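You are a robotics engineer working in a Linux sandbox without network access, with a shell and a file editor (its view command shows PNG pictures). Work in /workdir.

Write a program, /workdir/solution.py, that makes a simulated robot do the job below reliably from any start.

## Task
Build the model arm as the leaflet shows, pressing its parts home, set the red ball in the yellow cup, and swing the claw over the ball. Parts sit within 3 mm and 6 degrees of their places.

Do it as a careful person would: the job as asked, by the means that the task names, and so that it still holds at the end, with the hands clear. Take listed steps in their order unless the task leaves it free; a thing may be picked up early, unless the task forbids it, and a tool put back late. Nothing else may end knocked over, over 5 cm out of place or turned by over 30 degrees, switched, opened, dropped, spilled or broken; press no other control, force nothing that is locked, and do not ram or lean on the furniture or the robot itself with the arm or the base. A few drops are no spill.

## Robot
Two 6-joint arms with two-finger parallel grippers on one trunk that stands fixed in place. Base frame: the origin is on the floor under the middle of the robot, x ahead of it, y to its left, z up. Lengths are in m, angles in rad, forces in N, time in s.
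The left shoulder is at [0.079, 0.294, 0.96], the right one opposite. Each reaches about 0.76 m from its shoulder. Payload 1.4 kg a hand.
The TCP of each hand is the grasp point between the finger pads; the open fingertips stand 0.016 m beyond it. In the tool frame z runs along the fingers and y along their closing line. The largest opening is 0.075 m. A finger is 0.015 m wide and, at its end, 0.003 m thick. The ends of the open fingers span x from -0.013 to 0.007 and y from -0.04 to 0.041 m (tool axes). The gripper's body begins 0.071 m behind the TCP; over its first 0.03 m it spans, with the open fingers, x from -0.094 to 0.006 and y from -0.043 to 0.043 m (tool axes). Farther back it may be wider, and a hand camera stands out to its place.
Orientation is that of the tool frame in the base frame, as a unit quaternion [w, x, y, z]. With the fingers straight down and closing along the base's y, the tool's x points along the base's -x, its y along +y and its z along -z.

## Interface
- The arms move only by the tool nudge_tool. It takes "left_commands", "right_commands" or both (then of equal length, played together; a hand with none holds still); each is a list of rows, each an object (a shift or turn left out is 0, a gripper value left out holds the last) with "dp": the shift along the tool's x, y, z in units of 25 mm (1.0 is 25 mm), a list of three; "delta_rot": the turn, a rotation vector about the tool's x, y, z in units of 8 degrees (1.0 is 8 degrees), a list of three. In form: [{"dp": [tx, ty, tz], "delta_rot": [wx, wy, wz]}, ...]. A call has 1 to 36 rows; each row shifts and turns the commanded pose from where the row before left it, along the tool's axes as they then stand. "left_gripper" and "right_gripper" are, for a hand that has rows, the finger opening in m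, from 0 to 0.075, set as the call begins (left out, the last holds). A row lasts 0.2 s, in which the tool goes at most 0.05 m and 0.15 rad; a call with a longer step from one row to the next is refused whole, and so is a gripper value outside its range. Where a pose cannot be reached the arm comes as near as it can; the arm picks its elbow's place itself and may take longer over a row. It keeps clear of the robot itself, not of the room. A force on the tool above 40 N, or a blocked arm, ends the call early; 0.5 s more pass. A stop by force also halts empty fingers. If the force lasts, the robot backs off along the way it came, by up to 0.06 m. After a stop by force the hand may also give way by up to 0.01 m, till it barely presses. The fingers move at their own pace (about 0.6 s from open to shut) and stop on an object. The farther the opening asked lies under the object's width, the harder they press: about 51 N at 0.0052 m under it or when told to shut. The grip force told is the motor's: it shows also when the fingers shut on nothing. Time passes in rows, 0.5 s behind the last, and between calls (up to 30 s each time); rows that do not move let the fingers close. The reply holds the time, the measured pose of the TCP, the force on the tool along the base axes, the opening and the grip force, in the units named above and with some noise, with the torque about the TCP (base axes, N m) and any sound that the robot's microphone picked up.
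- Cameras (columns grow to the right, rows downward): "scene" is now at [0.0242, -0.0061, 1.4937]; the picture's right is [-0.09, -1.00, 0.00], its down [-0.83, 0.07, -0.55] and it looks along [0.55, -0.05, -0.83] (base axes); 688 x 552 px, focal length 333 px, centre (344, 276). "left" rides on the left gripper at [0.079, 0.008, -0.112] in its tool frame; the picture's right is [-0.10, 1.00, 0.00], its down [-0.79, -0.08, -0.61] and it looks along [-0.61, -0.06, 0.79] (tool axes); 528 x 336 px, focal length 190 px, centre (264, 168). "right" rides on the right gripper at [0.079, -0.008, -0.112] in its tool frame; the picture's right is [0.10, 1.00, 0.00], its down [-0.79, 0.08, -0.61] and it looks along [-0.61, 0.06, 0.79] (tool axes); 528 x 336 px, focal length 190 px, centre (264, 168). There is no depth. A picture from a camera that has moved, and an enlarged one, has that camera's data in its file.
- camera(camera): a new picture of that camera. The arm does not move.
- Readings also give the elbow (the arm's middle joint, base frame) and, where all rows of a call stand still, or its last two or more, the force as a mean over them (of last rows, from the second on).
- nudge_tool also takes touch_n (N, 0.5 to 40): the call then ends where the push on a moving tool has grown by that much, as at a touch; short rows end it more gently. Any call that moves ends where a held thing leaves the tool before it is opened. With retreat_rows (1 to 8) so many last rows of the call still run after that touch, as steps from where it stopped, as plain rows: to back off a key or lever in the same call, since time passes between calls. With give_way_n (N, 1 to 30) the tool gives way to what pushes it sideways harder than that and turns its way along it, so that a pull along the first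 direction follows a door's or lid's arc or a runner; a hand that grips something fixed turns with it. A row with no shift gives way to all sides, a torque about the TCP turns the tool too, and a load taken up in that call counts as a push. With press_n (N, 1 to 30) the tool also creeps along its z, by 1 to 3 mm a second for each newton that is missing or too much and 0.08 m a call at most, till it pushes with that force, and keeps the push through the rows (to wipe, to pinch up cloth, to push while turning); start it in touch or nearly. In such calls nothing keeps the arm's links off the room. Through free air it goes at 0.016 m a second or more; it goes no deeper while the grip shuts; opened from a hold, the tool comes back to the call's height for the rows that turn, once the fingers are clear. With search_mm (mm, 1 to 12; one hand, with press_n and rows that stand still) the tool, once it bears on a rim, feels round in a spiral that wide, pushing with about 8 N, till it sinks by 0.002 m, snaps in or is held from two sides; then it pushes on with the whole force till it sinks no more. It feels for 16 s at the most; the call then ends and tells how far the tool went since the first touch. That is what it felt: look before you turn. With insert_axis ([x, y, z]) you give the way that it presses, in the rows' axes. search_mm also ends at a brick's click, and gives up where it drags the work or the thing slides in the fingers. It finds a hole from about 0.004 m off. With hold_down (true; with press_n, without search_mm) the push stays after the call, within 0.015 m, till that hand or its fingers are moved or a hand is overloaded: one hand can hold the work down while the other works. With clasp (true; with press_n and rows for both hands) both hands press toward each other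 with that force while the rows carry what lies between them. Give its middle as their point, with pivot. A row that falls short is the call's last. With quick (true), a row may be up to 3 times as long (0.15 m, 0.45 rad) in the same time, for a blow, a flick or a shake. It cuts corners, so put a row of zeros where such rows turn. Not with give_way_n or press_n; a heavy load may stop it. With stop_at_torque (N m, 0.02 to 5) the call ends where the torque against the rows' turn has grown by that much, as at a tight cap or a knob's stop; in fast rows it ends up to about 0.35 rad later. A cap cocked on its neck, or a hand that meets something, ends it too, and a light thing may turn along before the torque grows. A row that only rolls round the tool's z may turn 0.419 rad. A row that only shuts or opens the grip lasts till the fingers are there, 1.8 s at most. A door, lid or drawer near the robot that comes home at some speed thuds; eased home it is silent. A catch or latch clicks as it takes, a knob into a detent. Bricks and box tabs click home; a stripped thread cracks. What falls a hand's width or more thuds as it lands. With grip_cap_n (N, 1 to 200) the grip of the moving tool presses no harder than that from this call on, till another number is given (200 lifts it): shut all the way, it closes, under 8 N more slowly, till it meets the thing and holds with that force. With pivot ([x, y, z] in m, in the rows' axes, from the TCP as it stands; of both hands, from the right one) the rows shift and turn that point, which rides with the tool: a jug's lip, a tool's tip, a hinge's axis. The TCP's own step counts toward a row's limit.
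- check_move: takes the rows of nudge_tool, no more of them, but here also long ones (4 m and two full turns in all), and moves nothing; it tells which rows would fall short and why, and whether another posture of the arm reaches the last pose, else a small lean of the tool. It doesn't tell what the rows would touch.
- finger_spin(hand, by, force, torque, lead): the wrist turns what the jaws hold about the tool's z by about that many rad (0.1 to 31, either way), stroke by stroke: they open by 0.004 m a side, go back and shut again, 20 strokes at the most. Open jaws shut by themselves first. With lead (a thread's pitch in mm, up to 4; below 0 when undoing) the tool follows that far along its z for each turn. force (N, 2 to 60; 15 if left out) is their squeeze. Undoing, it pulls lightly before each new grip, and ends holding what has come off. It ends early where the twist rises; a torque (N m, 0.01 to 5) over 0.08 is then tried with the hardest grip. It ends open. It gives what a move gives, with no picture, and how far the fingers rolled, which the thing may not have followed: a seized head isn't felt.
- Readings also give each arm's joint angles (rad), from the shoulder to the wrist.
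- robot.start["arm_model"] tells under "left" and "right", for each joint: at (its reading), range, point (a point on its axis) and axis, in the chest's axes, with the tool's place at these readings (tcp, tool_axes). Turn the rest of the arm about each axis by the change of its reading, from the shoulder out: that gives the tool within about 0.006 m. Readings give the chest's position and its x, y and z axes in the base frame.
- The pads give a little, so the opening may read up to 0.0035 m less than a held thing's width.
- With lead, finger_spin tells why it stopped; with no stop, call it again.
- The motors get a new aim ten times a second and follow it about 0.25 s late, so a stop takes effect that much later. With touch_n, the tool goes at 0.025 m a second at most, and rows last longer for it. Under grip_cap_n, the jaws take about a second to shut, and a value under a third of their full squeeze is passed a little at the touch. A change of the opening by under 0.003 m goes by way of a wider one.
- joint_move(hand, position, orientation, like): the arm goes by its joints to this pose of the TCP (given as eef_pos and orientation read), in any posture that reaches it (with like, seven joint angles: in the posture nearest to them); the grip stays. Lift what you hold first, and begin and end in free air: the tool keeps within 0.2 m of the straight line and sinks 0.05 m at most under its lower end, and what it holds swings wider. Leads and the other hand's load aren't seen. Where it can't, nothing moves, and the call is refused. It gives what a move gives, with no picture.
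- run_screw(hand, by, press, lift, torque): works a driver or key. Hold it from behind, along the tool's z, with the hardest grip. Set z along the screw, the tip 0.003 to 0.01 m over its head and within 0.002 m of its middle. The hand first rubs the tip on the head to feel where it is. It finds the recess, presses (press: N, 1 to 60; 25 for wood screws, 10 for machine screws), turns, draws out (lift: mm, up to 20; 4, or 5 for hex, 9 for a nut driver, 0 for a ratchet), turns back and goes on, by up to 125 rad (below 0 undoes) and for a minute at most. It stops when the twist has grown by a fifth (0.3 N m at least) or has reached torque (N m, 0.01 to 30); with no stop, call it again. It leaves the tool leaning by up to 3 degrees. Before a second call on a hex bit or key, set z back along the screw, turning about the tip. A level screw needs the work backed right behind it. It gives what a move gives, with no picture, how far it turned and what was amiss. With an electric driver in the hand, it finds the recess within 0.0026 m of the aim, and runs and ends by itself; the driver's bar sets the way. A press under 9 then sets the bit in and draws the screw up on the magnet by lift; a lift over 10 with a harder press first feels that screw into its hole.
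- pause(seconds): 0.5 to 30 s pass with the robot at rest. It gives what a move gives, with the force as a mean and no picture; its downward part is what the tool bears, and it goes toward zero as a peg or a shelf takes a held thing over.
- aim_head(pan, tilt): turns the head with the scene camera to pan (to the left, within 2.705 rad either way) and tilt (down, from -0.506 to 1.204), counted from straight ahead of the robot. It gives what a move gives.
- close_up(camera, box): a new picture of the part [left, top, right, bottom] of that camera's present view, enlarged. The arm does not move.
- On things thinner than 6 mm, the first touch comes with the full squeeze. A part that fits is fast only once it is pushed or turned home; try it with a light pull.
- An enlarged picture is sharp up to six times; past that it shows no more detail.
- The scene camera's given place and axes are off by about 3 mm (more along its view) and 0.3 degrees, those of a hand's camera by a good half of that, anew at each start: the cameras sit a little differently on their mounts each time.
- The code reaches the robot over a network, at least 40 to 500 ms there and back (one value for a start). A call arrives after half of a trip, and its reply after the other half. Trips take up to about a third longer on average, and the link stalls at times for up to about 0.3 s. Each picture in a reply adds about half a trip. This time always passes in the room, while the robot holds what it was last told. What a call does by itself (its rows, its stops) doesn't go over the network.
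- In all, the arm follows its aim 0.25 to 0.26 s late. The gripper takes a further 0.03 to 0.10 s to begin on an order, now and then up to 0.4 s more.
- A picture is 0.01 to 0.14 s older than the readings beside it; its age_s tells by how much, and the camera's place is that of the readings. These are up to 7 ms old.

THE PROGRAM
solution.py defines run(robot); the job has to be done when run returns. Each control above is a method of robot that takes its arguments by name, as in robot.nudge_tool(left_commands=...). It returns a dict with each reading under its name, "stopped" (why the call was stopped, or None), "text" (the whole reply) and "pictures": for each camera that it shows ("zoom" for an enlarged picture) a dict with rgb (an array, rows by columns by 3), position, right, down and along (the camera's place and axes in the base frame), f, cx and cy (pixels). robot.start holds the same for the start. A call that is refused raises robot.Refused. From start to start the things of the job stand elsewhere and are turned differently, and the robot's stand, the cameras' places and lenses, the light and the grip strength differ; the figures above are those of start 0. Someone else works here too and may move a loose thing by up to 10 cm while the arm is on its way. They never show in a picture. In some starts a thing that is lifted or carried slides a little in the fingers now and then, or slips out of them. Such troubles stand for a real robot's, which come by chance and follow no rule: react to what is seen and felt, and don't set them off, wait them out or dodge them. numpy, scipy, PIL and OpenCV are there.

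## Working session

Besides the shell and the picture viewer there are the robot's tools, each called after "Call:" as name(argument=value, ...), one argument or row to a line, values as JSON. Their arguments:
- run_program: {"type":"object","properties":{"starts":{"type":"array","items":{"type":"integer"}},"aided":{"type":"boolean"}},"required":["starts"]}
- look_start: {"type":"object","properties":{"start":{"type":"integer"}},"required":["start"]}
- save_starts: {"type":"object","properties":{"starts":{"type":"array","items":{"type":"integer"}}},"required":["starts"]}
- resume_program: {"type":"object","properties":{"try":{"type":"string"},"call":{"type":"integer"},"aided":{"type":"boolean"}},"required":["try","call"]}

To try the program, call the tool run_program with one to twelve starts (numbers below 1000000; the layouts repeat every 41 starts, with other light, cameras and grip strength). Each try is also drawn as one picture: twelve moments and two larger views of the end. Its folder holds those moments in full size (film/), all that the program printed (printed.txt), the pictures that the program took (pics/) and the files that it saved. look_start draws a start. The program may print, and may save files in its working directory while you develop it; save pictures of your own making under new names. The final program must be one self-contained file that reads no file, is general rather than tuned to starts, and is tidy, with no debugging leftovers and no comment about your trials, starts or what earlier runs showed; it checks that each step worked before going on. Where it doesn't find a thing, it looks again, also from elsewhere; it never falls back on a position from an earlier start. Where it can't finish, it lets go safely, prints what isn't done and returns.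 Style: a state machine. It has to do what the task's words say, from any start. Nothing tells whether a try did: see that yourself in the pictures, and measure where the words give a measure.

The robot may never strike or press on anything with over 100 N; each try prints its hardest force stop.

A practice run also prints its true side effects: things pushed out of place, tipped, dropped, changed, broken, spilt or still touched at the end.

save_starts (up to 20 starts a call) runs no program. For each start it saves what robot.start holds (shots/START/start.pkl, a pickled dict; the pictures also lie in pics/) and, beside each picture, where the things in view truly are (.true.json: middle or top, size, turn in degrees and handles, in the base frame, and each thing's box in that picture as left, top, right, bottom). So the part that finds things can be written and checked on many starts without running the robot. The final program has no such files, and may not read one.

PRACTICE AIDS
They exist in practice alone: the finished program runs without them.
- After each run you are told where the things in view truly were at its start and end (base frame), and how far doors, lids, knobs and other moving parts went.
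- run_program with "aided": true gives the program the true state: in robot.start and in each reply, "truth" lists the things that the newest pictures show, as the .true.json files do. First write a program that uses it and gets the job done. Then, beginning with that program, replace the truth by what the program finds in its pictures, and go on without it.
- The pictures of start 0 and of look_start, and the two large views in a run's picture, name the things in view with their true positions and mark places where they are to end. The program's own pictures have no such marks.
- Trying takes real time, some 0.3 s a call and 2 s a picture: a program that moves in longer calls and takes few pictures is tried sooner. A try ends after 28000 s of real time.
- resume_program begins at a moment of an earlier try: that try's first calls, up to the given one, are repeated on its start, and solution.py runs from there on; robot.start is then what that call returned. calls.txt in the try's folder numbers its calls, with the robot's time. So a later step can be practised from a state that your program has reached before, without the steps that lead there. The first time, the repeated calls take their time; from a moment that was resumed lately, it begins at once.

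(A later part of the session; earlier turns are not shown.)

Call:
run_program(
  starts=[20,21,22,23,24,25,26,27,28,29],
)

```text
start 20: the program ran to its end; ended at 1299 s after 651 calls; force stops 0; side effects: none; picture: runs/024_start20/film.png
truly, at the start (base frame, m): arm base middle [0.418, -0.317, 0.753], turned -87.0 degrees; counterweight middle [0.325, -0.044, 0.745], turned -164.0 degrees; claw jaw middle [0.502, -0.072, 0.779], turned -90.0 degrees; counterweight middle [0.578, -0.346, 0.745], turned 124.0 degrees; claw jaw middle [0.45, -0.072, 0.779], turned 90.0 degrees; red ball middle [0.581, -0.505, 0.766], turned -109.0 degrees; arm controller middle [0.448, 0.164, 0.761], turned 174.0 degrees; blue-hub motor middle [0.509, 0.235, 0.761], turned 89.0 degrees; ball cup middle [0.445, 0.055, 0.755], turned -90.0 degrees; orange-hub motor middle [0.443, -0.002, 0.766], turned 172.0 degrees; slanted strut middle [0.508, 0.047, 0.787], turned -90.0 degrees; boom middle [0.376, 0.152, 0.767], turned -90.0 degrees; green-hub motor middle [0.372, -0.013, 0.761], turned -90.0 degrees; turntable middle [0.415, -0.272, 0.766], turned to 0.0 degrees (shut 0.0, open 100.0); main keyboard grave key middle [0.409, -0.596, 0.757], slid to -0.0 (shut 0.0, open 0.004); main keyboard first control key middle [0.337, -0.619, 0.757], slid to -0.0 (shut 0.0, open 0.004)
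truly, at the end (base frame, m): arm base middle [0.417, -0.318, 0.753], turned -86.0 degrees; counterweight middle [0.412, -0.248, 0.897], turned 144.0 degrees; claw jaw middle [0.451, -0.43, 0.873], turned -86.0 degrees; counterweight middle [0.413, -0.248, 0.908], turned 146.0 degrees; claw jaw middle [0.4, -0.434, 0.873], turned 94.0 degrees; red ball middle [0.424, -0.432, 0.797], turned -107.0 degrees; arm controller middle [0.409, -0.199, 0.772], turned -87.0 degrees; blue-hub motor middle [0.369, -0.349, 0.772], turned -86.0 degrees; ball cup middle [0.424, -0.432, 0.766], turned -103.0 degrees; orange-hub motor middle [0.414, -0.273, 0.789], turned -85.0 degrees; slanted strut middle [0.415, -0.281, 0.843], turned -86.0 degrees; boom middle [0.419, -0.339, 0.897], turned -86.0 degrees; green-hub motor middle [0.417, -0.318, 0.907], turned -86.0 degrees; main keyboard first control key middle [0.337, -0.619, 0.757], slid to -0.0 (shut 0.0, open 0.004); main keyboard first system key middle [0.343, -0.642, 0.757], slid to -0.0 (shut 0.0, open 0.004); main keyboard first shift key middle [0.358, -0.623, 0.757], slid to -0.0 (shut 0.0, open 0.004)
truly, parts that move: turntable turns from 0 (shut) to 100 (open) degrees: 0 at the start, 0 to 54.7 on the way, 53 at the end; main keyboard grave key slides from 0 (shut) to 4 (open) mm: -0 at the start, -0 to -0 on the way, -0 at the end; main keyboard first control key slides from 0 (shut) to 4 (open) mm: -0 at the start, -0 to -0 on the way, -0 at the end; main keyboard first system key slides from 0 (shut) to 4 (open) mm: -0 at the start, -0 to -0 on the way, -0 at the end; main keyboard first shift key slides from 0 (shut) to 4 (open) mm: -0 at the start, -0 to -0 on the way, -0 at the end; main keyboard escape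 key slides from 0 (shut) to 4 (open) mm: -0 at the start, -0 to -0 on the way, -0 at the end; spare mouse second button slides from 0 (shut) to 1 (open) mm: -0 at the start, -0 to -0 on the way, -0 at the end; spare mouse wheel turns from 0 (shut) to 360 (open) degrees: -0 at the start, -0 to -0 on the way, -0 at the end
The cup is in place.
The blue motor is in place.
The controller is in place.
The orange motor is in place.
Trouble: the strut does not go home.
Trouble: the strut lies 11 mm from where it was seen.
The strut is in place.
Trouble: the boom does not show as it was seen.
The boom is in place.
The lower counterweight is in place.
The upper counterweight is in place.
The green motor is in place.
The left jaw is in place.
The right jaw is in place.
The ball is in place.
The model is built, and the claw stands 0.4 degrees off the cup.
calls 651, time 1292, cpu 157

start 21: the program ran to its end; ended at 1239 s after 656 calls; force stops 0; side effects: none; picture: runs/024_start21/film.png
truly, at the start (base frame, m): arm base middle [0.485, -0.3, 0.753], turned -90.0 degrees; counterweight middle [0.49, -0.011, 0.75], turned -90.0 degrees; claw jaw middle [0.522, -0.11, 0.758], turned -63.0 degrees; counterweight middle [0.359, -0.171, 0.745], turned 139.0 degrees; claw jaw middle [0.474, -0.079, 0.756], turned 86.0 degrees; red ball middle [0.441, -0.51, 0.766], turned -102.0 degrees; arm controller middle [0.525, 0.23, 0.761], turned -90.0 degrees; blue-hub motor middle [0.556, 0.142, 0.761], turned -90.0 degrees; ball cup middle [0.495, 0.055, 0.755], turned -90.0 degrees; orange-hub motor middle [0.49, 0.142, 0.766], turned -90.0 degrees; slanted strut middle [0.558, 0.047, 0.787], turned -90.0 degrees; boom middle [0.426, 0.152, 0.767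], turned -90.0 degrees; green-hub motor middle [0.432, -0.021, 0.761], turned 5.0 degrees; turntable middle [0.485, -0.255, 0.766], turned to 0.0 degrees (shut 0.0, open 100.0); arm parts board middle [0.49, 0.08, 0.774], turned -90.0 degrees; arm leaflet middle [0.695, -0.032, 0.873], turned -90.0 degrees
truly, at the end (base frame, m): arm base middle [0.485, -0.3, 0.753], turned -90.0 degrees; counterweight middle [0.486, -0.231, 0.897], turned -162.0 degrees; claw jaw middle [0.457, -0.415, 0.873], turned 89.0 degrees; counterweight middle [0.485, -0.23, 0.908], turned 64.0 degrees; claw jaw middle [0.509, -0.415, 0.873], turned -91.0 degrees; red ball middle [0.485, -0.415, 0.797], turned -92.0 degrees; arm controller middle [0.485, -0.181, 0.772], turned -90.0 degrees; blue-hub motor middle [0.435, -0.328, 0.772], turned -90.0 degrees; ball cup middle [0.485, -0.415, 0.766], turned -120.0 degrees; orange-hub motor middle [0.485, -0.255, 0.789], turned -90.0 degrees; slanted strut middle [0.485, -0.264, 0.843], turned -90.0 degrees; boom middle [0.484, -0.321, 0.897], turned -91.0 degrees; green-hub motor middle [0.485, -0.3, 0.907], turned -91.0 degrees; main keyboard first control key middle [0.387, -0.619, 0.757], slid to -0.0 (shut 0.0, open 0.004); main keyboard first system key middle [0.393, -0.642, 0.757], slid to -0.0 (shut 0.0, open 0.004); main keyboard first alt key middle [0.4, -0.665, 0.757], slid to -0.0 (shut 0.0, open 0.004)
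truly, parts that move: turntable turns from 0 (shut) to 100 (open) degrees: 0 at the start, 0 to 56.3 on the way, 55.8 at the end; main keyboard first control key slides from 0 (shut) to 4 (open) mm: -0 at the start, -0 to -0 on the way, -0 at the end; main keyboard first system key slides from 0 (shut) to 4 (open) mm: -0 at the start, -0 to -0 on the way, -0 at the end; main keyboard first alt key slides from 0 (shut) to 4 (open) mm: -0 at the start, -0 to -0 on the way, -0 at the end; main keyboard escape key slides from 0 (shut) to 4 (open) mm: -0 at the start, -0 to -0 on the way, -0 at the end; main keyboard grave key slides from 0 (shut) to 4 (open) mm: -0 at the start, -0 to -0 on the way, -0 at the end; main keyboard first shift key slides from 0 (shut) to 4 (open) mm: -0 at the start, -0 to -0 on the way, -0 at the end; spare mouse second button slides from 0 (shut) to 1 (open) mm: -0 at the start, -0 to -0 on the way, -0 at the end
The cup is in place.
The blue motor is in place.
The controller is in place.
The orange motor is in place.
The strut is in place.
The boom is in place.
The lower counterweight is in place.
The upper counterweight is in place.
The green motor is in place.
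The left jaw is in place.
Trouble: the left hand stays 13 mm short of the jaw.
The right jaw is in place.
The ball is in place.
The model is built, and the claw stands 0.7 degrees off the cup.
calls 656, time 1236, cpu 324

start 22: the program ran to its end; ended at 1128 s after 558 calls; force stops 0; side effects: none; picture: runs/024_start22/film.png
truly, at the start (base frame, m): arm base middle [0.485, -0.25, 0.753], turned -90.0 degrees; counterweight middle [0.367, 0.059, 0.745], turned 83.0 degrees; claw jaw middle [0.657, -0.296, 0.751], turned 67.0 degrees; counterweight middle [0.373, -0.178, 0.745], turned -83.0 degrees; claw jaw middle [0.366, 0.164, 0.754], turned 50.0 degrees; red ball middle [0.417, -0.458, 0.766], turned -82.0 degrees; arm controller middle [0.525, 0.28, 0.761], turned -90.0 degrees; blue-hub motor middle [0.556, 0.192, 0.761], turned -90.0 degrees; ball cup middle [0.495, 0.105, 0.755], turned -90.0 degrees; orange-hub motor middle [0.49, 0.192, 0.766], turned -90.0 degrees; slanted strut middle [0.558, 0.097, 0.787], turned -90.0 degrees; boom middle [0.426, 0.202, 0.767], turned -90.0 degrees; green-hub motor middle [0.422, 0.037, 0.761], turned -90.0 degrees; turntable middle [0.485, -0.205, 0.766], turned to 0.0 degrees (shut 0.0, open 100.0); arm parts board middle [0.49, 0.13, 0.774], turned -90.0 degrees
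truly, at the end (base frame, m): arm base middle [0.485, -0.25, 0.753], turned -90.0 degrees; counterweight middle [0.484, -0.18, 0.897], turned 33.0 degrees; claw jaw middle [0.51, -0.365, 0.873], turned -90.0 degrees; counterweight middle [0.484, -0.18, 0.908], turned -137.0 degrees; claw jaw middle [0.459, -0.365, 0.873], turned 90.0 degrees; red ball middle [0.485, -0.365, 0.797], turned -114.0 degrees; arm controller middle [0.485, -0.131, 0.772], turned -90.0 degrees; blue-hub motor middle [0.435, -0.278, 0.772], turned -90.0 degrees; ball cup middle [0.485, -0.365, 0.766], turned -123.0 degrees; orange-hub motor middle [0.485, -0.205, 0.789], turned -91.0 degrees; slanted strut middle [0.485, -0.214, 0.843], turned -91.0 degrees; boom middle [0.484, -0.271, 0.897], turned -90.0 degrees; green-hub motor middle [0.484, -0.25, 0.907], turned -90.0 degrees; main keyboard first control key middle [0.387, -0.569, 0.757], slid to -0.0 (shut 0.0, open 0.004); main keyboard first system key middle [0.393, -0.592, 0.757], slid to -0.0 (shut 0.0, open 0.004); main keyboard first alt key middle [0.4, -0.615, 0.757], slid to -0.0 (shut 0.0, open 0.004)
truly, parts that move: turntable turns from 0 (shut) to 100 (open) degrees: 0 at the start, 0 to 56.1 on the way, 56.1 at the end; main keyboard first control key slides from 0 (shut) to 4 (open) mm: -0 at the start, -0 to -0 on the way, -0 at the end; main keyboard first system key slides from 0 (shut) to 4 (open) mm: -0 at the start, -0 to -0 on the way, -0 at the end; main keyboard first alt key slides from 0 (shut) to 4 (open) mm: -0 at the start, -0 to -0 on the way, -0 at the end; main keyboard escape key slides from 0 (shut) to 4 (open) mm: -0 at the start, -0 to -0 on the way, -0 at the end; main keyboard grave key slides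 from 0 (shut) to 4 (open) mm: -0 at the start, -0 to -0 on the way, -0 at the end; spare mouse second button slides from 0 (shut) to 1 (open) mm: -0 at the start, -0 to -0 on the way, -0 at the end; spare mouse wheel turns from 0 (shut) to 360 (open) degrees: -0 at the start, -0 to -0 on the way, -0 at the end
The cup is in place.
The blue motor is in place.
The controller is in place.
The orange motor is in place.
The strut is in place.
The boom is in place.
The lower counterweight is in place.
The upper counterweight is in place.
The green motor is in place.
The left jaw is in place.
The right jaw is in place.
The ball is in place.
The model is built, and the claw stands 0.7 degrees off the cup.
calls 558, time 1123, cpu 199

start 23: the program ran to its end; ended at 1052 s after 592 calls; force stops 0; side effects: none; picture: runs/024_start23/film.png
truly, at the start (base frame, m): arm base middle [0.487, -0.263, 0.753], turned -84.0 degrees; counterweight middle [0.503, 0.104, 0.75], turned 64.0 degrees; claw jaw middle [0.552, -0.022, 0.779], turned -90.0 degrees; counterweight middle [0.424, -0.037, 0.75], turned -90.0 degrees; claw jaw middle [0.541, 0.021, 0.756], turned -71.0 degrees; red ball middle [0.498, -0.468, 0.766], turned -89.0 degrees; arm controller middle [0.525, 0.28, 0.761], turned -90.0 degrees; blue-hub motor middle [0.556, 0.192, 0.761], turned -90.0 degrees; ball cup middle [0.367, -0.04, 0.75], turned -91.0 degrees; orange-hub motor middle [0.49, 0.192, 0.766], turned -90.0 degrees; slanted strut middle [0.478, -0.015, 0.787], turned -63.0 degrees; boom middle [0.426, 0.202, 0.767], turned -90.0 degrees; green-hub motor middle [0.624, 0.27, 0.76], turned -21.0 degrees; main keyboard first control key middle [0.387, -0.569, 0.757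], slid to -0.0 (shut 0.0, open 0.004); main keyboard first shift key middle [0.408, -0.573, 0.757], slid to -0.0 (shut 0.0, open 0.004); main keyboard first system key middle [0.393, -0.592, 0.757], slid to -0.0 (shut 0.0, open 0.004)
truly, at the end (base frame, m): arm base middle [0.487, -0.263, 0.753], turned -84.0 degrees; counterweight middle [0.48, -0.193, 0.908], turned -20.0 degrees; claw jaw middle [0.524, -0.375, 0.873], turned -84.0 degrees; counterweight middle [0.481, -0.193, 0.897], turned 166.0 degrees; claw jaw middle [0.473, -0.38, 0.873], turned 96.0 degrees; red ball middle [0.498, -0.378, 0.797], turned -77.0 degrees; arm controller middle [0.475, -0.145, 0.772], turned -85.0 degrees; blue-hub motor middle [0.44, -0.296, 0.772], turned -84.0 degrees; ball cup middle [0.498, -0.378, 0.766], turned -117.0 degrees; orange-hub motor middle [0.482, -0.218, 0.789], turned -84.0 degrees; slanted strut middle [0.483, -0.227, 0.843], turned -84.0 degrees; boom middle [0.489, -0.284, 0.897], turned -84.0 degrees; green-hub motor middle [0.487, -0.263, 0.907], turned -84.0 degrees; main keyboard first control key middle [0.387, -0.569, 0.757], slid to -0.0 (shut 0.0, open 0.004); main keyboard first system key middle [0.393, -0.592, 0.757], slid to -0.0 (shut 0.0, open 0.004); main keyboard first alt key middle [0.4, -0.615, 0.757], slid to -0.0 (shut 0.0, open 0.004)
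truly, parts that move: main keyboard first control key slides from 0 (shut) to 4 (open) mm: -0 at the start, -0 to -0 on the way, -0 at the end; main keyboard first shift key slides from 0 (shut) to 4 (open) mm: -0 at the start, -0 to -0 on the way, -0 at the end; main keyboard first system key slides from 0 (shut) to 4 (open) mm: -0 at the start, -0 to -0 on the way, -0 at the end; main keyboard first alt key slides from 0 (shut) to 4 (open) mm: -0 at the start, -0 to -0 on the way, -0 at the end; turntable turns from 0 (shut) to 100 (open) degrees: 0 at the start, 0 to 56.4 on the way, 56.4 at the end; main keyboard escape key slides from 0 (shut) to 4 (open) mm: -0 at the start, -0 to -0 on the way, -0 at the end; main keyboard grave key slides from 0 (shut) to 4 (open) mm: -0 at the start, -0 to -0 on the way, -0 at the end; spare mouse second button slides from 0 (shut) to 1 (open) mm: -0 at the start, -0 to -0 on the way, -0 at the end
The cup is in place.
The blue motor is in place.
The controller is in place.
The orange motor is in place.
The strut is in place.
The boom is in place.
The lower counterweight is in place.
The upper counterweight is in place.
The green motor is in place.
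The left jaw is in place.
The right jaw is in place.
The ball is in place.
The model is built, and the claw stands 0.1 degrees off the cup.
calls 592, time 1049, cpu 161

start 24: the program ran to its end; ended at 969 s after 573 calls; force stops 0; side effects: none; picture: runs/024_start24/film.png
truly, at the start (base frame, m): arm base middle [0.535, -0.2, 0.753], turned -90.0 degrees; counterweight middle [0.42, 0.077, 0.745], turned 69.0 degrees; claw jaw middle [0.602, 0.028, 0.779], turned -90.0 degrees; counterweight middle [0.421, 0.214, 0.745], turned 169.0 degrees; claw jaw middle [0.517, -0.012, 0.753], turned 23.0 degrees; red ball middle [0.57, -0.4, 0.766], turned -96.0 degrees; arm controller middle [0.575, 0.33, 0.761], turned -90.0 degrees; blue-hub motor middle [0.606, 0.242, 0.761], turned -90.0 degrees; ball cup middle [0.42, -0.074, 0.75], turned 89.0 degrees; orange-hub motor middle [0.545, 0.168, 0.766], turned 163.0 degrees; slanted strut middle [0.608, 0.147, 0.787], turned -90.0 degrees; boom middle [0.476, 0.252, 0.767], turned -90.0 degrees; green-hub motor middle [0.417, 0.149, 0.756], turned -83.0 degrees; arm parts board middle [0.54, 0.18, 0.774], turned -90.0 degrees; turntable middle [0.535, -0.155, 0.766], turned to 0.0 degrees (shut 0.0, open 100.0); link lead second plug middle [0.71, 0.314, 0.744], turned 163.0 degrees
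truly, at the end (base frame, m): arm base middle [0.535, -0.2, 0.753], turned -90.0 degrees; counterweight middle [0.535, -0.13, 0.897], turned 37.0 degrees; claw jaw middle [0.561, -0.315, 0.873], turned -90.0 degrees; counterweight middle [0.535, -0.13, 0.908], turned 96.0 degrees; claw jaw middle [0.509, -0.315, 0.873], turned 90.0 degrees; red ball middle [0.535, -0.315, 0.797], turned -110.0 degrees; arm controller middle [0.535, -0.081, 0.772], turned -90.0 degrees; blue-hub motor middle [0.485, -0.228, 0.772], turned -90.0 degrees; ball cup middle [0.535, -0.315, 0.766], turned 82.0 degrees; orange-hub motor middle [0.535, -0.155, 0.789], turned -90.0 degrees; slanted strut middle [0.535, -0.164, 0.843], turned -89.0 degrees; boom middle [0.535, -0.221, 0.897], turned -90.0 degrees; green-hub motor middle [0.535, -0.2, 0.907], turned -90.0 degrees; main keyboard first control key middle [0.437, -0.519, 0.757], slid to -0.0 (shut 0.0, open 0.004); main keyboard first system key middle [0.443, -0.542, 0.757], slid to -0.0 (shut 0.0, open 0.004); main keyboard first alt key middle [0.45, -0.565, 0.757], slid to -0.0 (shut 0.0, open 0.004)
truly, parts that move: turntable turns from 0 (shut) to 100 (open) degrees: 0 at the start, 0 to 57.1 on the way, 55.1 at the end; main keyboard first control key slides from 0 (shut) to 4 (open) mm: -0 at the start, -0 to -0 on the way, -0 at the end; main keyboard first system key slides from 0 (shut) to 4 (open) mm: -0 at the start, -0 to -0 on the way, -0 at the end; main keyboard first alt key slides from 0 (shut) to 4 (open) mm: -0 at the start, -0 to -0 on the way, -0 at the end; main keyboard escape key slides from 0 (shut) to 4 (open) mm: -0 at the start, -0 to -0 on the way, -0 at the end; main keyboard grave key slides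 from 0 (shut) to 4 (open) mm: -0 at the start, -0 to -0 on the way, -0 at the end; spare mouse second button slides from 0 (shut) to 1 (open) mm: -0 at the start, -0 to -0 on the way, -0 at the end; spare mouse wheel turns from 0 (shut) to 360 (open) degrees: -0 at the start, -0 to -0 on the way, -0 at the end
The cup is in place.
The blue motor is in place.
The controller is in place.
The orange motor is in place.
The strut is in place.
The boom is in place.
The lower counterweight is in place.
The upper counterweight is in place.
The green motor is in place.
The left jaw is in place.
The right jaw is in place.
The ball is in place.
The model is built, and the claw stands 0.0 degrees off the cup.
calls 573, time 967, cpu 151

start 25: the program ran to its end; ended at 1481 s after 736 calls; force stops 0; side effects: none; picture: runs/024_start25/film.png
truly, at the start (base frame, m): arm base middle [0.546, -0.296, 0.753], turned -88.0 degrees; counterweight middle [0.418, -0.051, 0.745], turned -90.0 degrees; claw jaw middle [0.622, -0.061, 0.756], turned 42.0 degrees; counterweight middle [0.418, -0.145, 0.745], turned -156.0 degrees; claw jaw middle [0.55, -0.072, 0.779], turned 90.0 degrees; red ball middle [0.514, -0.499, 0.766], turned -80.0 degrees; arm controller middle [0.575, 0.23, 0.761], turned -90.0 degrees; blue-hub motor middle [0.606, 0.142, 0.761], turned -90.0 degrees; ball cup middle [0.545, 0.055, 0.755], turned -90.0 degrees; orange-hub motor middle [0.54, 0.142, 0.766], turned -90.0 degrees; slanted strut middle [0.614, 0.025, 0.787], turned 96.0 degrees; boom middle [0.476, 0.152, 0.767], turned -90.0 degrees; green-hub motor middle [0.486, -0.012, 0.761], turned 90.0 degrees; turntable middle [0.545, -0.251, 0.766], turned to 0.0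 degrees (shut 0.0, open 100.0); main keyboard grave key middle [0.509, -0.596, 0.757], slid to -0.0 (shut 0.0, open 0.004); main keyboard first control key middle [0.437, -0.619, 0.757], slid to -0.0 (shut 0.0, open 0.004)
truly, at the end (base frame, m): arm base middle [0.546, -0.296, 0.753], turned -88.0 degrees; counterweight middle [0.543, -0.226, 0.908], turned -160.0 degrees; claw jaw middle [0.524, -0.412, 0.873], turned 92.0 degrees; counterweight middle [0.543, -0.226, 0.897], turned 131.0 degrees; claw jaw middle [0.575, -0.41, 0.873], turned -88.0 degrees; red ball middle [0.55, -0.41, 0.797], turned -70.0 degrees; arm controller middle [0.542, -0.177, 0.772], turned -88.0 degrees; blue-hub motor middle [0.497, -0.325, 0.772], turned -88.0 degrees; ball cup middle [0.55, -0.41, 0.766], turned -135.0 degrees; orange-hub motor middle [0.545, -0.251, 0.789], turned -89.0 degrees; slanted strut middle [0.545, -0.259, 0.843], turned -90.0 degrees; boom middle [0.546, -0.317, 0.897], turned -88.0 degrees; green-hub motor middle [0.545, -0.296, 0.907], turned -88.0 degrees; main keyboard first control key middle [0.437, -0.619, 0.757], slid to -0.0 (shut 0.0, open 0.004); main keyboard first system key middle [0.443, -0.642, 0.757], slid to -0.0 (shut 0.0, open 0.004); main keyboard first shift key middle [0.458, -0.623, 0.757], slid to -0.0 (shut 0.0, open 0.004)
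truly, parts that move: turntable turns from 0 (shut) to 100 (open) degrees: 0 at the start, 0 to 57.5 on the way, 55.4 at the end; main keyboard grave key slides from 0 (shut) to 4 (open) mm: -0 at the start, -0 to -0 on the way, -0 at the end; main keyboard first control key slides from 0 (shut) to 4 (open) mm: -0 at the start, -0 to -0 on the way, -0 at the end; main keyboard first system key slides from 0 (shut) to 4 (open) mm: -0 at the start, -0 to -0 on the way, -0 at the end; main keyboard first shift key slides from 0 (shut) to 4 (open) mm: -0 at the start, -0 to -0 on the way, -0 at the end; main keyboard escape key slides from 0 (shut) to 4 (open) mm: -0 at the start, -0 to -0 on the way, -0 at the end; main keyboard first alt key slides from 0 (shut) to 4 (open) mm: -0 at the start, -0 to -0 on the way, -0 at the end; spare mouse second button slides from 0 (shut) to 1 (open) mm: -0 at the start, -0 to -0 on the way, -0 at the end
The cup is in place.
The blue motor is in place.
The controller is in place.
The orange motor is in place.
The strut is in place.
The boom is in place.
The lower counterweight is in place.
The upper counterweight is in place.
The green motor is in place.
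The left jaw is in place.
Trouble: the right hand stays 12 mm short of the jaw.
The right jaw is in place.
The ball is in place.
The model is built, and the claw stands 0.8 degrees off the cup.
calls 736, time 1476, cpu 323

start 26: the program ran to its end; ended at 1036 s after 573 calls; force stops 0; side effects: none; picture: runs/024_start26/film.png
truly, at the start (base frame, m): arm base middle [0.538, -0.297, 0.753], turned -90.0 degrees; counterweight middle [0.518, -0.02, 0.75], turned -74.0 degrees; claw jaw middle [0.59, -0.085, 0.779], turned -89.0 degrees; counterweight middle [0.418, -0.186, 0.745], turned 164.0 degrees; claw jaw middle [0.538, -0.086, 0.779], turned 91.0 degrees; red ball middle [0.538, -0.508, 0.766], turned -105.0 degrees; arm controller middle [0.579, 0.21, 0.761], turned 87.0 degrees; blue-hub motor middle [0.59, 0.129, 0.761], turned -89.0 degrees; ball cup middle [0.546, 0.042, 0.755], turned -178.0 degrees; orange-hub motor middle [0.524, 0.128, 0.766], turned -89.0 degrees; slanted strut middle [0.594, 0.034, 0.787], turned -89.0 degrees; boom middle [0.46, 0.137, 0.767], turned -89.0 degrees; green-hub motor middle [0.459, -0.028, 0.761], turned -89.0 degrees; turntable middle [0.537, -0.252, 0.766], turned to 0.0 degrees (shut 0.0, open 100.0); arm parts board middle [0.525, 0.066, 0.774], turned -89.0 degrees
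truly, at the end (base frame, m): arm base middle [0.538, -0.296, 0.753], turned -90.0 degrees; counterweight middle [0.537, -0.227, 0.908], turned -164.0 degrees; claw jaw middle [0.513, -0.412, 0.873], turned 91.0 degrees; counterweight middle [0.537, -0.226, 0.897], turned 95.0 degrees; claw jaw middle [0.564, -0.411, 0.873], turned -89.0 degrees; red ball middle [0.538, -0.411, 0.797], turned -78.0 degrees; arm controller middle [0.537, -0.177, 0.772], turned -89.0 degrees; blue-hub motor middle [0.488, -0.325, 0.772], turned -90.0 degrees; ball cup middle [0.538, -0.411, 0.766], turned 170.0 degrees; orange-hub motor middle [0.537, -0.251, 0.789], turned -89.0 degrees; slanted strut middle [0.537, -0.26, 0.843], turned -90.0 degrees; boom middle [0.538, -0.318, 0.897], turned -89.0 degrees; green-hub motor middle [0.538, -0.297, 0.907], turned -89.0 degrees; main keyboard first control key middle [0.437, -0.619, 0.757], slid to -0.0 (shut 0.0, open 0.004); main keyboard first system key middle [0.443, -0.642, 0.757], slid to -0.0 (shut 0.0, open 0.004); main keyboard first shift key middle [0.458, -0.623, 0.757], slid to -0.0 (shut 0.0, open 0.004)
truly, parts that move: turntable turns from 0 (shut) to 100 (open) degrees: 0 at the start, 0 to 55.2 on the way, 55.2 at the end; main keyboard first control key slides from 0 (shut) to 4 (open) mm: -0 at the start, -0 to -0 on the way, -0 at the end; main keyboard first system key slides from 0 (shut) to 4 (open) mm: -0 at the start, -0 to -0 on the way, -0 at the end; main keyboard first shift key slides from 0 (shut) to 4 (open) mm: -0 at the start, -0 to -0 on the way, -0 at the end; main keyboard escape key slides from 0 (shut) to 4 (open) mm: -0 at the start, -0 to -0 on the way, -0 at the end; main keyboard grave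 key slides from 0 (shut) to 4 (open) mm: -0 at the start, -0 to -0 on the way, -0 at the end; spare mouse second button slides from 0 (shut) to 1 (open) mm: -0 at the start, -0 to -0 on the way, -0 at the end; main keyboard tab key slides from 0 (shut) to 4 (open) mm: -0 at the start, -0 to -0 on the way, -0 at the end
The cup is in place.
The blue motor is in place.
The controller is in place.
The orange motor is in place.
The strut is in place.
The boom is in place.
The lower counterweight is in place.
The upper counterweight is in place.
Trouble: the green does not show as it was seen.
The green motor is in place.
The left jaw is in place.
Trouble: the right fingers shut to 0 mm on the jaw.
The right jaw is in place.
The ball is in place.
The model is built, and the claw stands 0.1 degrees off the cup.
calls 573, time 1034, cpu 294

start 27: the program ran to its end; ended at 979 s after 542 calls; force stops 0; side effects: none; picture: runs/024_start27/film.png
truly, at the start (base frame, m): arm base middle [0.427, -0.165, 0.753], turned -86.0 degrees; counterweight middle [0.324, 0.133, 0.745], turned 38.0 degrees; claw jaw middle [0.525, 0.081, 0.757], turned -29.0 degrees; counterweight middle [0.325, 0.275, 0.745], turned -91.0 degrees; claw jaw middle [0.401, 0.05, 0.753], turned -19.0 degrees; red ball middle [0.408, -0.368, 0.766], turned -93.0 degrees; arm controller middle [0.475, 0.38, 0.761], turned -90.0 degrees; blue-hub motor middle [0.506, 0.292, 0.761], turned -90.0 degrees; ball cup middle [0.504, 0.207, 0.755], turned -92.0 degrees; orange-hub motor middle [0.44, 0.292, 0.766], turned -90.0 degrees; slanted strut middle [0.496, 0.142, 0.787], turned -12.0 degrees; boom middle [0.376, 0.302, 0.767], turned -90.0 degrees; green-hub motor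 middle [0.372, 0.137, 0.761], turned -90.0 degrees; turntable middle [0.424, -0.12, 0.766], turned to 0.0 degrees (shut 0.0, open 100.0); arm parts board middle [0.44, 0.23, 0.774], turned -90.0 degrees; arm leaflet middle [0.645, 0.118, 0.873], turned -90.0 degrees
truly, at the end (base frame, m): arm base middle [0.427, -0.165, 0.753], turned -86.0 degrees; counterweight middle [0.402, -0.107, 0.897], turned 48.0 degrees; claw jaw middle [0.525, 0.081, 0.757], turned -29.0 degrees; counterweight middle [0.325, 0.276, 0.745], turned -91.0 degrees; claw jaw middle [0.401, 0.05, 0.753], turned -19.0 degrees; red ball middle [0.408, -0.368, 0.766], turned -93.0 degrees; arm controller middle [0.419, -0.046, 0.772], turned -86.0 degrees; blue-hub motor middle [0.379, -0.196, 0.772], turned -86.0 degrees; ball cup middle [0.434, -0.28, 0.766], turned -162.0 degrees; orange-hub motor middle [0.424, -0.12, 0.789], turned -32.0 degrees; slanted strut middle [0.431, -0.125, 0.843], turned -31.0 degrees; boom middle [0.48, -0.154, 0.897], turned -31.0 degrees; green-hub motor middle [0.372, 0.137, 0.761], turned -90.0 degrees; main keyboard space key middle [0.369, -0.581, 0.757], slid to -0.0 (shut 0.0, open 0.004); main keyboard first alt key middle [0.35, -0.515, 0.757], slid to -0.0 (shut 0.0, open 0.004); main keyboard first system key middle [0.343, -0.492, 0.757], slid to -0.0 (shut 0.0, open 0.004)
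truly, parts that move: turntable turns from 0 (shut) to 100 (open) degrees: 0 at the start, 0 to 0.3 on the way, 0.3 at the end; main keyboard menu key slides from 0 (shut) to 4 (open) mm: -0 at the start, -0 to -0 on the way, -0 at the end; main keyboard second control key slides from 0 (shut) to 4 (open) mm: -0 at the start, -0 to -0 on the way, -0 at the end; main keyboard second shift key slides from 0 (shut) to 4 (open) mm: -0 at the start, -0 to -0 on the way, -0 at the end; main keyboard space key slides from 0 (shut) to 4 (open) mm: -0 at the start, -0 to -0 on the way, -0 at the end; main keyboard first alt key slides from 0 (shut) to 4 (open) mm: -0 at the start, -0 to -0 on the way, -0 at the end; main keyboard first system key slides from 0 (shut) to 4 (open) mm: -0 at the start, -0 to -0 on the way, -0 at the end; main keyboard escape key slides from 0 (shut) to 4 (open) mm: -0 at the start, -0 to -0 on the way, -0 at the end
The cup is in place.
The blue motor is in place.
The controller is in place.
The orange motor is in place.
The strut is in place.
The boom is in place.
The lower counterweight is in place.
Trouble: the left hand stays 65 mm short of the weight.
Trouble: the left hand stays 64 mm short of the weight.
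Trouble: the right camera does not show things where they were seen.
Trouble: the left camera does not show things where they were seen.
Trouble: the weight does not show as it was seen.
Trouble: the left hand stays 71 mm short of the weight.
Trouble: the weight does not show as it was seen.
Trouble: the weight does not show as it was seen.
Trouble: the right hand stays 13 mm short of the weight.
Not done: upper counterweight, green motor, left jaw, right jaw, ball, swinging the claw.
calls 542, time 978, cpu 264

start 28: the program ran to its end; ended at 1092 s after 560 calls; force stops 0; side effects: none; picture: runs/024_start28/film.png
truly, at the start (base frame, m): arm base middle [0.463, -0.311, 0.753], turned -95.0 degrees; counterweight middle [0.37, -0.106, 0.745], turned -176.0 degrees; claw jaw middle [0.368, -0.033, 0.753], turned 0.0 degrees; counterweight middle [0.548, -0.038, 0.75], turned -8.0 degrees; claw jaw middle [0.656, -0.352, 0.751], turned -60.0 degrees; red ball middle [0.52, -0.518, 0.766], turned -90.0 degrees; arm controller middle [0.525, 0.23, 0.761], turned -90.0 degrees; blue-hub motor middle [0.556, 0.142, 0.761], turned -90.0 degrees; ball cup middle [0.484, 0.049, 0.755], turned -179.0 degrees; orange-hub motor middle [0.49, 0.142, 0.766], turned -90.0 degrees; slanted strut middle [0.558, 0.047, 0.787], turned -90.0 degrees; boom middle [0.426, 0.152, 0.767], turned -90.0 degrees; green-hub motor middle [0.422, -0.013, 0.761], turned -90.0 degrees; turntable middle [0.467, -0.267, 0.766], turned to 0.0 degrees (shut 0.0, open 100.0); arm parts board middle [0.49, 0.08, 0.774], turned -90.0 degrees; arm leaflet middle [0.695, -0.032, 0.873], turned -90.0 degrees
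truly, at the end (base frame, m): arm base middle [0.463, -0.311, 0.753], turned -95.0 degrees; counterweight middle [0.469, -0.242, 0.897], turned 90.0 degrees; claw jaw middle [0.478, -0.428, 0.873], turned -95.0 degrees; counterweight middle [0.469, -0.242, 0.908], turned -123.0 degrees; claw jaw middle [0.427, -0.424, 0.873], turned 85.0 degrees; red ball middle [0.454, -0.426, 0.797], turned -67.0 degrees; arm controller middle [0.473, -0.193, 0.772], turned -95.0 degrees; blue-hub motor middle [0.411, -0.335, 0.772], turned -95.0 degrees; ball cup middle [0.454, -0.426, 0.766], turned 146.0 degrees; orange-hub motor middle [0.467, -0.267, 0.789], turned -95.0 degrees; slanted strut middle [0.466, -0.275, 0.843], turned -96.0 degrees; boom middle [0.461, -0.332, 0.897], turned -95.0 degrees; green-hub motor middle [0.463, -0.312, 0.907], turned -96.0 degrees; main keyboard first control key middle [0.387, -0.619, 0.757], slid to -0.0 (shut 0.0, open 0.004); main keyboard first system key middle [0.393, -0.642, 0.757], slid to -0.0 (shut 0.0, open 0.004); main keyboard first shift key middle [0.408, -0.623, 0.757], slid to -0.0 (shut 0.0, open 0.004)
truly, parts that move: turntable turns from 0 (shut) to 100 (open) degrees: 0 at the start, 0 to 56.3 on the way, 56.2 at the end; main keyboard first control key slides from 0 (shut) to 4 (open) mm: -0 at the start, -0 to -0 on the way, -0 at the end; main keyboard first shift key slides from 0 (shut) to 4 (open) mm: -0 at the start, -0 to -0 on the way, -0 at the end; main keyboard caps lock key slides from 0 (shut) to 4 (open) mm: -0 at the start, -0 to -0 on the way, -0 at the end; main keyboard first system key slides from 0 (shut) to 4 (open) mm: -0 at the start, -0 to -0 on the way, -0 at the end; main keyboard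 first alt key slides from 0 (shut) to 4 (open) mm: -0 at the start, -0 to -0 on the way, -0 at the end; main keyboard escape key slides from 0 (shut) to 4 (open) mm: -0 at the start, -0 to -0 on the way, -0 at the end; main keyboard grave key slides from 0 (shut) to 4 (open) mm: -0 at the start, -0 to -0 on the way, -0 at the end
The cup is in place.
The blue motor is in place.
The controller is in place.
The orange motor is in place.
The strut is in place.
The boom is in place.
The lower counterweight is in place.
The upper counterweight is in place.
The green motor is in place.
The left jaw is in place.
The right jaw is in place.
The ball is in place.
The model is built, and the claw stands 0.7 degrees off the cup.
calls 560, time 1088, cpu 233

start 29: the program ran to its end; ended at 893 s after 525 calls; force stops 0; side effects: none; picture: runs/024_start29/film.png
truly, at the start (base frame, m): arm base middle [0.519, -0.239, 0.753], turned -96.0 degrees; counterweight middle [0.417, 0.018, 0.745], turned 168.0 degrees; claw jaw middle [0.536, 0.031, 0.756], turned -111.0 degrees; counterweight middle [0.417, 0.115, 0.745], turned 63.0 degrees; claw jaw middle [0.55, -0.022, 0.779], turned 90.0 degrees; red ball middle [0.527, -0.462, 0.766], turned -73.0 degrees; arm controller middle [0.575, 0.28, 0.761], turned -90.0 degrees; blue-hub motor middle [0.606, 0.192, 0.761], turned -90.0 degrees; ball cup middle [0.545, 0.105, 0.755], turned -90.0 degrees; orange-hub motor middle [0.54, 0.192, 0.766], turned -90.0 degrees; slanted strut middle [0.608, 0.097, 0.787], turned -90.0 degrees; boom middle [0.476, 0.202, 0.767], turned -90.0 degrees; green-hub motor middle [0.472, 0.037, 0.761], turned -90.0 degrees; arm parts board middle [0.54, 0.13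, 0.774], turned -90.0 degrees; turntable middle [0.524, -0.195, 0.766], turned to 0.0 degrees (shut 0.0, open 100.0); link lead second plug middle [0.71, 0.264, 0.744], turned 163.0 degrees
truly, at the end (base frame, m): arm base middle [0.519, -0.239, 0.753], turned -96.0 degrees; counterweight middle [0.526, -0.17, 0.897], turned 109.0 degrees; claw jaw middle [0.531, -0.356, 0.873], turned -97.0 degrees; counterweight middle [0.526, -0.17, 0.908], turned 1.0 degrees; claw jaw middle [0.48, -0.351, 0.873], turned 83.0 degrees; red ball middle [0.506, -0.354, 0.797], turned -79.0 degrees; arm controller middle [0.532, -0.121, 0.772], turned -97.0 degrees; blue-hub motor middle [0.466, -0.262, 0.772], turned -97.0 degrees; ball cup middle [0.506, -0.354, 0.766], turned -148.0 degrees; orange-hub motor middle [0.523, -0.195, 0.789], turned -97.0 degrees; slanted strut middle [0.522, -0.203, 0.843], turned -97.0 degrees; boom middle [0.516, -0.26, 0.897], turned -97.0 degrees; green-hub motor middle [0.518, -0.239, 0.907], turned -96.0 degrees; main keyboard first control key middle [0.437, -0.569, 0.757], slid to -0.0 (shut 0.0, open 0.004); main keyboard first system key middle [0.443, -0.592, 0.757], slid to -0.0 (shut 0.0, open 0.004); main keyboard first alt key middle [0.45, -0.615, 0.757], slid to -0.0 (shut 0.0, open 0.004)
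truly, parts that move: turntable turns from 0 (shut) to 100 (open) degrees: 0 at the start, 0 to 55.5 on the way, 55.5 at the end; main keyboard first shift key slides from 0 (shut) to 4 (open) mm: -0 at the start, -0 to -0 on the way, -0 at the end; main keyboard caps lock key slides from 0 (shut) to 4 (open) mm: -0 at the start, -0 to -0 on the way, -0 at the end; main keyboard letter a key slides from 0 (shut) to 4 (open) mm: -0 at the start, -0 to -0 on the way, -0 at the end; main keyboard first control key slides from 0 (shut) to 4 (open) mm: -0 at the start, -0 to -0 on the way, -0 at the end; main keyboard first system key slides from 0 (shut) to 4 (open) mm: -0 at the start, -0 to -0 on the way, -0 at the end; main keyboard first alt key slides from 0 (shut) to 4 (open) mm: -0 at the start, -0 to -0 on the way, -0 at the end; main keyboard escape key slides from 0 (shut) to 4 (open) mm: -0 at the start, -0 to -0 on the way, -0 at the end
The cup is in place.
The blue motor is in place.
The controller is in place.
The orange motor is in place.
The strut is in place.
The boom is in place.
The lower counterweight is in place.
The upper counterweight is in place.
The green motor is in place.
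The left jaw is in place.
The right jaw is in place.
The ball is in place.
The model is built, and the claw stands 0.5 degrees off the cup.
calls 525, time 889, cpu 134
```

```bash
cd /workdir; cat dev/story.sh; sh dev/story.sh 024_start27 | cut -c1-220 | tail -70
```

```text
#!/bin/sh
# story.sh run [from-pattern]: states only, without repeats
grep -E '^(==|!!|>>|  world|Traceback|[A-Za-z]*Error)' runs/$1/log.txt | sed -n "/${2:-==}/,\$p" | grep -v -E 'INSPECT|^>> Trouble|RECOVER|SURVEY|BEGIN' | sed -e 's/ call / #/; s/Trouble: //; s/ is in place./ OK/; s/^>> The/   ok/' | awk '/^(!!|  world)/{k=substr($0,1,48); if(k==p1||k==p2){n++;next}; p2=p1;p1=k; print; next} {if(n)print "   (x" n " repeats)"; n=0; p1="";p2=""; print}' | cut -c1-${W:-170}
== 44 #20 PICK cup L(507,205,5)t10/g58 c0.6 route 5.4
== 101 #35 STAGE cup L(372,-80,16)t9/g58 c0.6 route 5.0
== 119 #45 PICK cup R(373,-79,16)t0/g58 c0.2 route 0.3
== 143 #56 MOUNT cup R(434,-283,16)t0/g58 c0.2 route 0.2
   ok cup OK
== 165 #70 PICK blue L(510,290,5)t30/g45 c0.2 route 1.1
== 193 #84 MOUNT blue L(379,-199,16)t29/g45 c0.2 route 0.2
   ok blue motor OK
== 214 #97 PICK controller L(479,379,5)t10/g66 c0.1 route 0.8
== 237 #108 MOUNT controller L(420,-49,16)t10/g58 c0.6 route 0.6
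   ok controller OK
== 265 #128 PICK orange L(443,291,5)t20/g45 c0.2 route 0.7
== 292 #140 MOUNT orange L(425,-123,28)t20/g45 c0.2 route 0.2
   ok orange motor OK
== 346 #177 PICK strut L(490,142,5)t30/g38 c0.0 route 0.8
== 368 #186 MOUNT strut L(425,-123,60)t30/g38 c0.1 route 0.1
   ok strut OK
== 401 #207 PICK boom L(379,342,5)t0/g38 c0.2 route 4.7
== 428 #221 STAGE boom L(414,292,5)t0/g38 c0.3 route 4.7
== 444 #231 PICK boom L(412,290,5)t38/g38 c0.2 route 1.4
== 464 #242 MOUNT boom L(446,-136,135)t38/g38 c0.1 route 0.1
   ok boom OK
== 495 #263 PICK weight R(326,132,-0)t10/g48 c0.5 route 0.7
== 529 #277 MOUNT weight R(404,-109,151)t10/g48 c0.3 route 0.3
   ok lower counterweight OK
== 558 #298 PICK weight L(328,274,-0)t30/g48 c0.3 route 1.1
!! the left hand stays 65 mm short of the weight
  world leaf(627,114,131) boar(443,228,33) ball(408,-372,26) gree(375,136,20) weig(328,274,6) jaw(402,48,14) jaw(526,78,18) missing [] swing 54.7
== 590 #325 EXAMINE  
  world leaf(627,114,131) boar(443,228,33) ball(408,-372,26) gree(375,136,20) jaw(402,48,14) jaw(526,78,18) weig(327,274,5) missing [] swing 54.7
== 606 #331 PICK weight L(327,274,-0)t30/g48 c0.3 route 3.1
!! the left hand stays 64 mm short of the weight
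  world leaf(627,115,131) boar(443,228,33) ball(408,-372,26) gree(375,136,20) jaw(402,49,14) jaw(526,78,18) weig(328,274,6) missing [] swing 54.7
== 634 #356 EXAMINE  
  world leaf(627,115,131) boar(443,228,33) ball(408,-372,26) gree(375,136,20) jaw(402,49,14) jaw(526,78,18) weig(327,274,5) missing [] swing 54.7
== 648 #362 PICK weight R(327,274,-0)t50/g48 c1.4 route 3.6
!! the right camera does not show things where they were seen
  world leaf(627,114,131) boar(443,228,33) ball(408,-372,26) gree(375,136,20) jaw(402,48,14) jaw(526,78,18) weig(328,274,5) missing [] swing 54.8
== 682 #381 EXAMINE  
  world leaf(627,114,131) boar(443,228,33) ball(408,-372,26) gree(375,136,20) jaw(402,48,14) jaw(526,78,18) weig(327,274,5) missing [] swing 54.8
== 698 #387 PICK weight L(327,274,-0)t38/g48 c1.3 route 4.5
!! the left camera does not show things where they were seen
  world leaf(627,114,131) boar(443,228,33) ball(408,-372,26) gree(375,136,20) jaw(402,48,14) jaw(526,78,18) weig(328,274,6) missing [] swing 54.8
== 725 #409 EXAMINE  
  world leaf(627,114,131) boar(443,228,33) ball(408,-372,26) gree(375,136,20) jaw(402,48,14) jaw(526,78,18) weig(327,274,5) missing [] swing 54.8
== 740 #415 PICK weight R(327,274,-0)t50/g48 c1.3 route 5.6
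!! the weight does not show as it was seen
  world leaf(626,114,131) boar(443,228,32) ball(408,-372,26) gree(375,136,20) jaw(402,48,14) jaw(526,78,17) weig(328,274,5) missing [] swing 54.8
== 776 #434 EXAMINE  
  world leaf(626,114,131) boar(443,228,32) ball(408,-372,26) gree(375,136,20) jaw(402,48,14) jaw(526,78,17) weig(327,275,5) missing [] swing 54.8
== 792 #438 PICK weight L(327,275,-0)t30/g48 c0.2 route 6.0
!! the left hand stays 71 mm short of the weight
  world leaf(626,114,131) boar(443,228,32) ball(408,-372,26) gree(375,136,20) jaw(402,48,14) jaw(526,78,17) weig(328,274,6) missing [] swing 54.8
== 816 #463 EXAMINE  
  world leaf(626,114,131) boar(443,228,32) ball(408,-372,26) gree(375,136,20) jaw(402,48,14) jaw(526,78,17) weig(328,275,5) missing [] swing 54.8
== 832 #469 PICK weight L(328,275,-0)t30/g48 c0.3 route 7.1
!! the weight does not show as it was seen
  world leaf(626,114,131) boar(443,228,32) ball(408,-372,26) gree(375,136,20) jaw(402,49,14) jaw(526,78,17) weig(328,274,6) missing [] swing 54.8
== 860 #491 EXAMINE  
  world leaf(626,114,131) boar(443,228,32) ball(408,-372,26) gree(375,136,20) jaw(402,49,14) jaw(526,78,17) weig(327,274,5) missing [] swing 54.8
== 875 #497 PICK weight R(327,274,-0)t50/g48 c1.0 route 7.2
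!! the weight does not show as it was seen
  world leaf(626,114,131) boar(444,228,32) ball(408,-372,26) gree(375,136,20) jaw(402,48,14) jaw(526,78,17) weig(328,274,5) missing [] swing 54.9
== 911 #516 EXAMINE  
  world leaf(626,114,131) boar(444,228,32) ball(408,-372,26) gree(375,136,20) jaw(402,48,14) jaw(526,78,17) weig(326,275,5) missing [] swing 54.9
== 926 #522 PICK weight R(326,275,-0)t44/g40 c3.2 route 7.9
!! the right hand stays 13 mm short of the weight
== 963 #537 GIVE_UP  
>> Not done: upper counterweight, green motor, left jaw, right jaw, ball, swinging the claw.
>> calls 542, time 978, cpu 264
```

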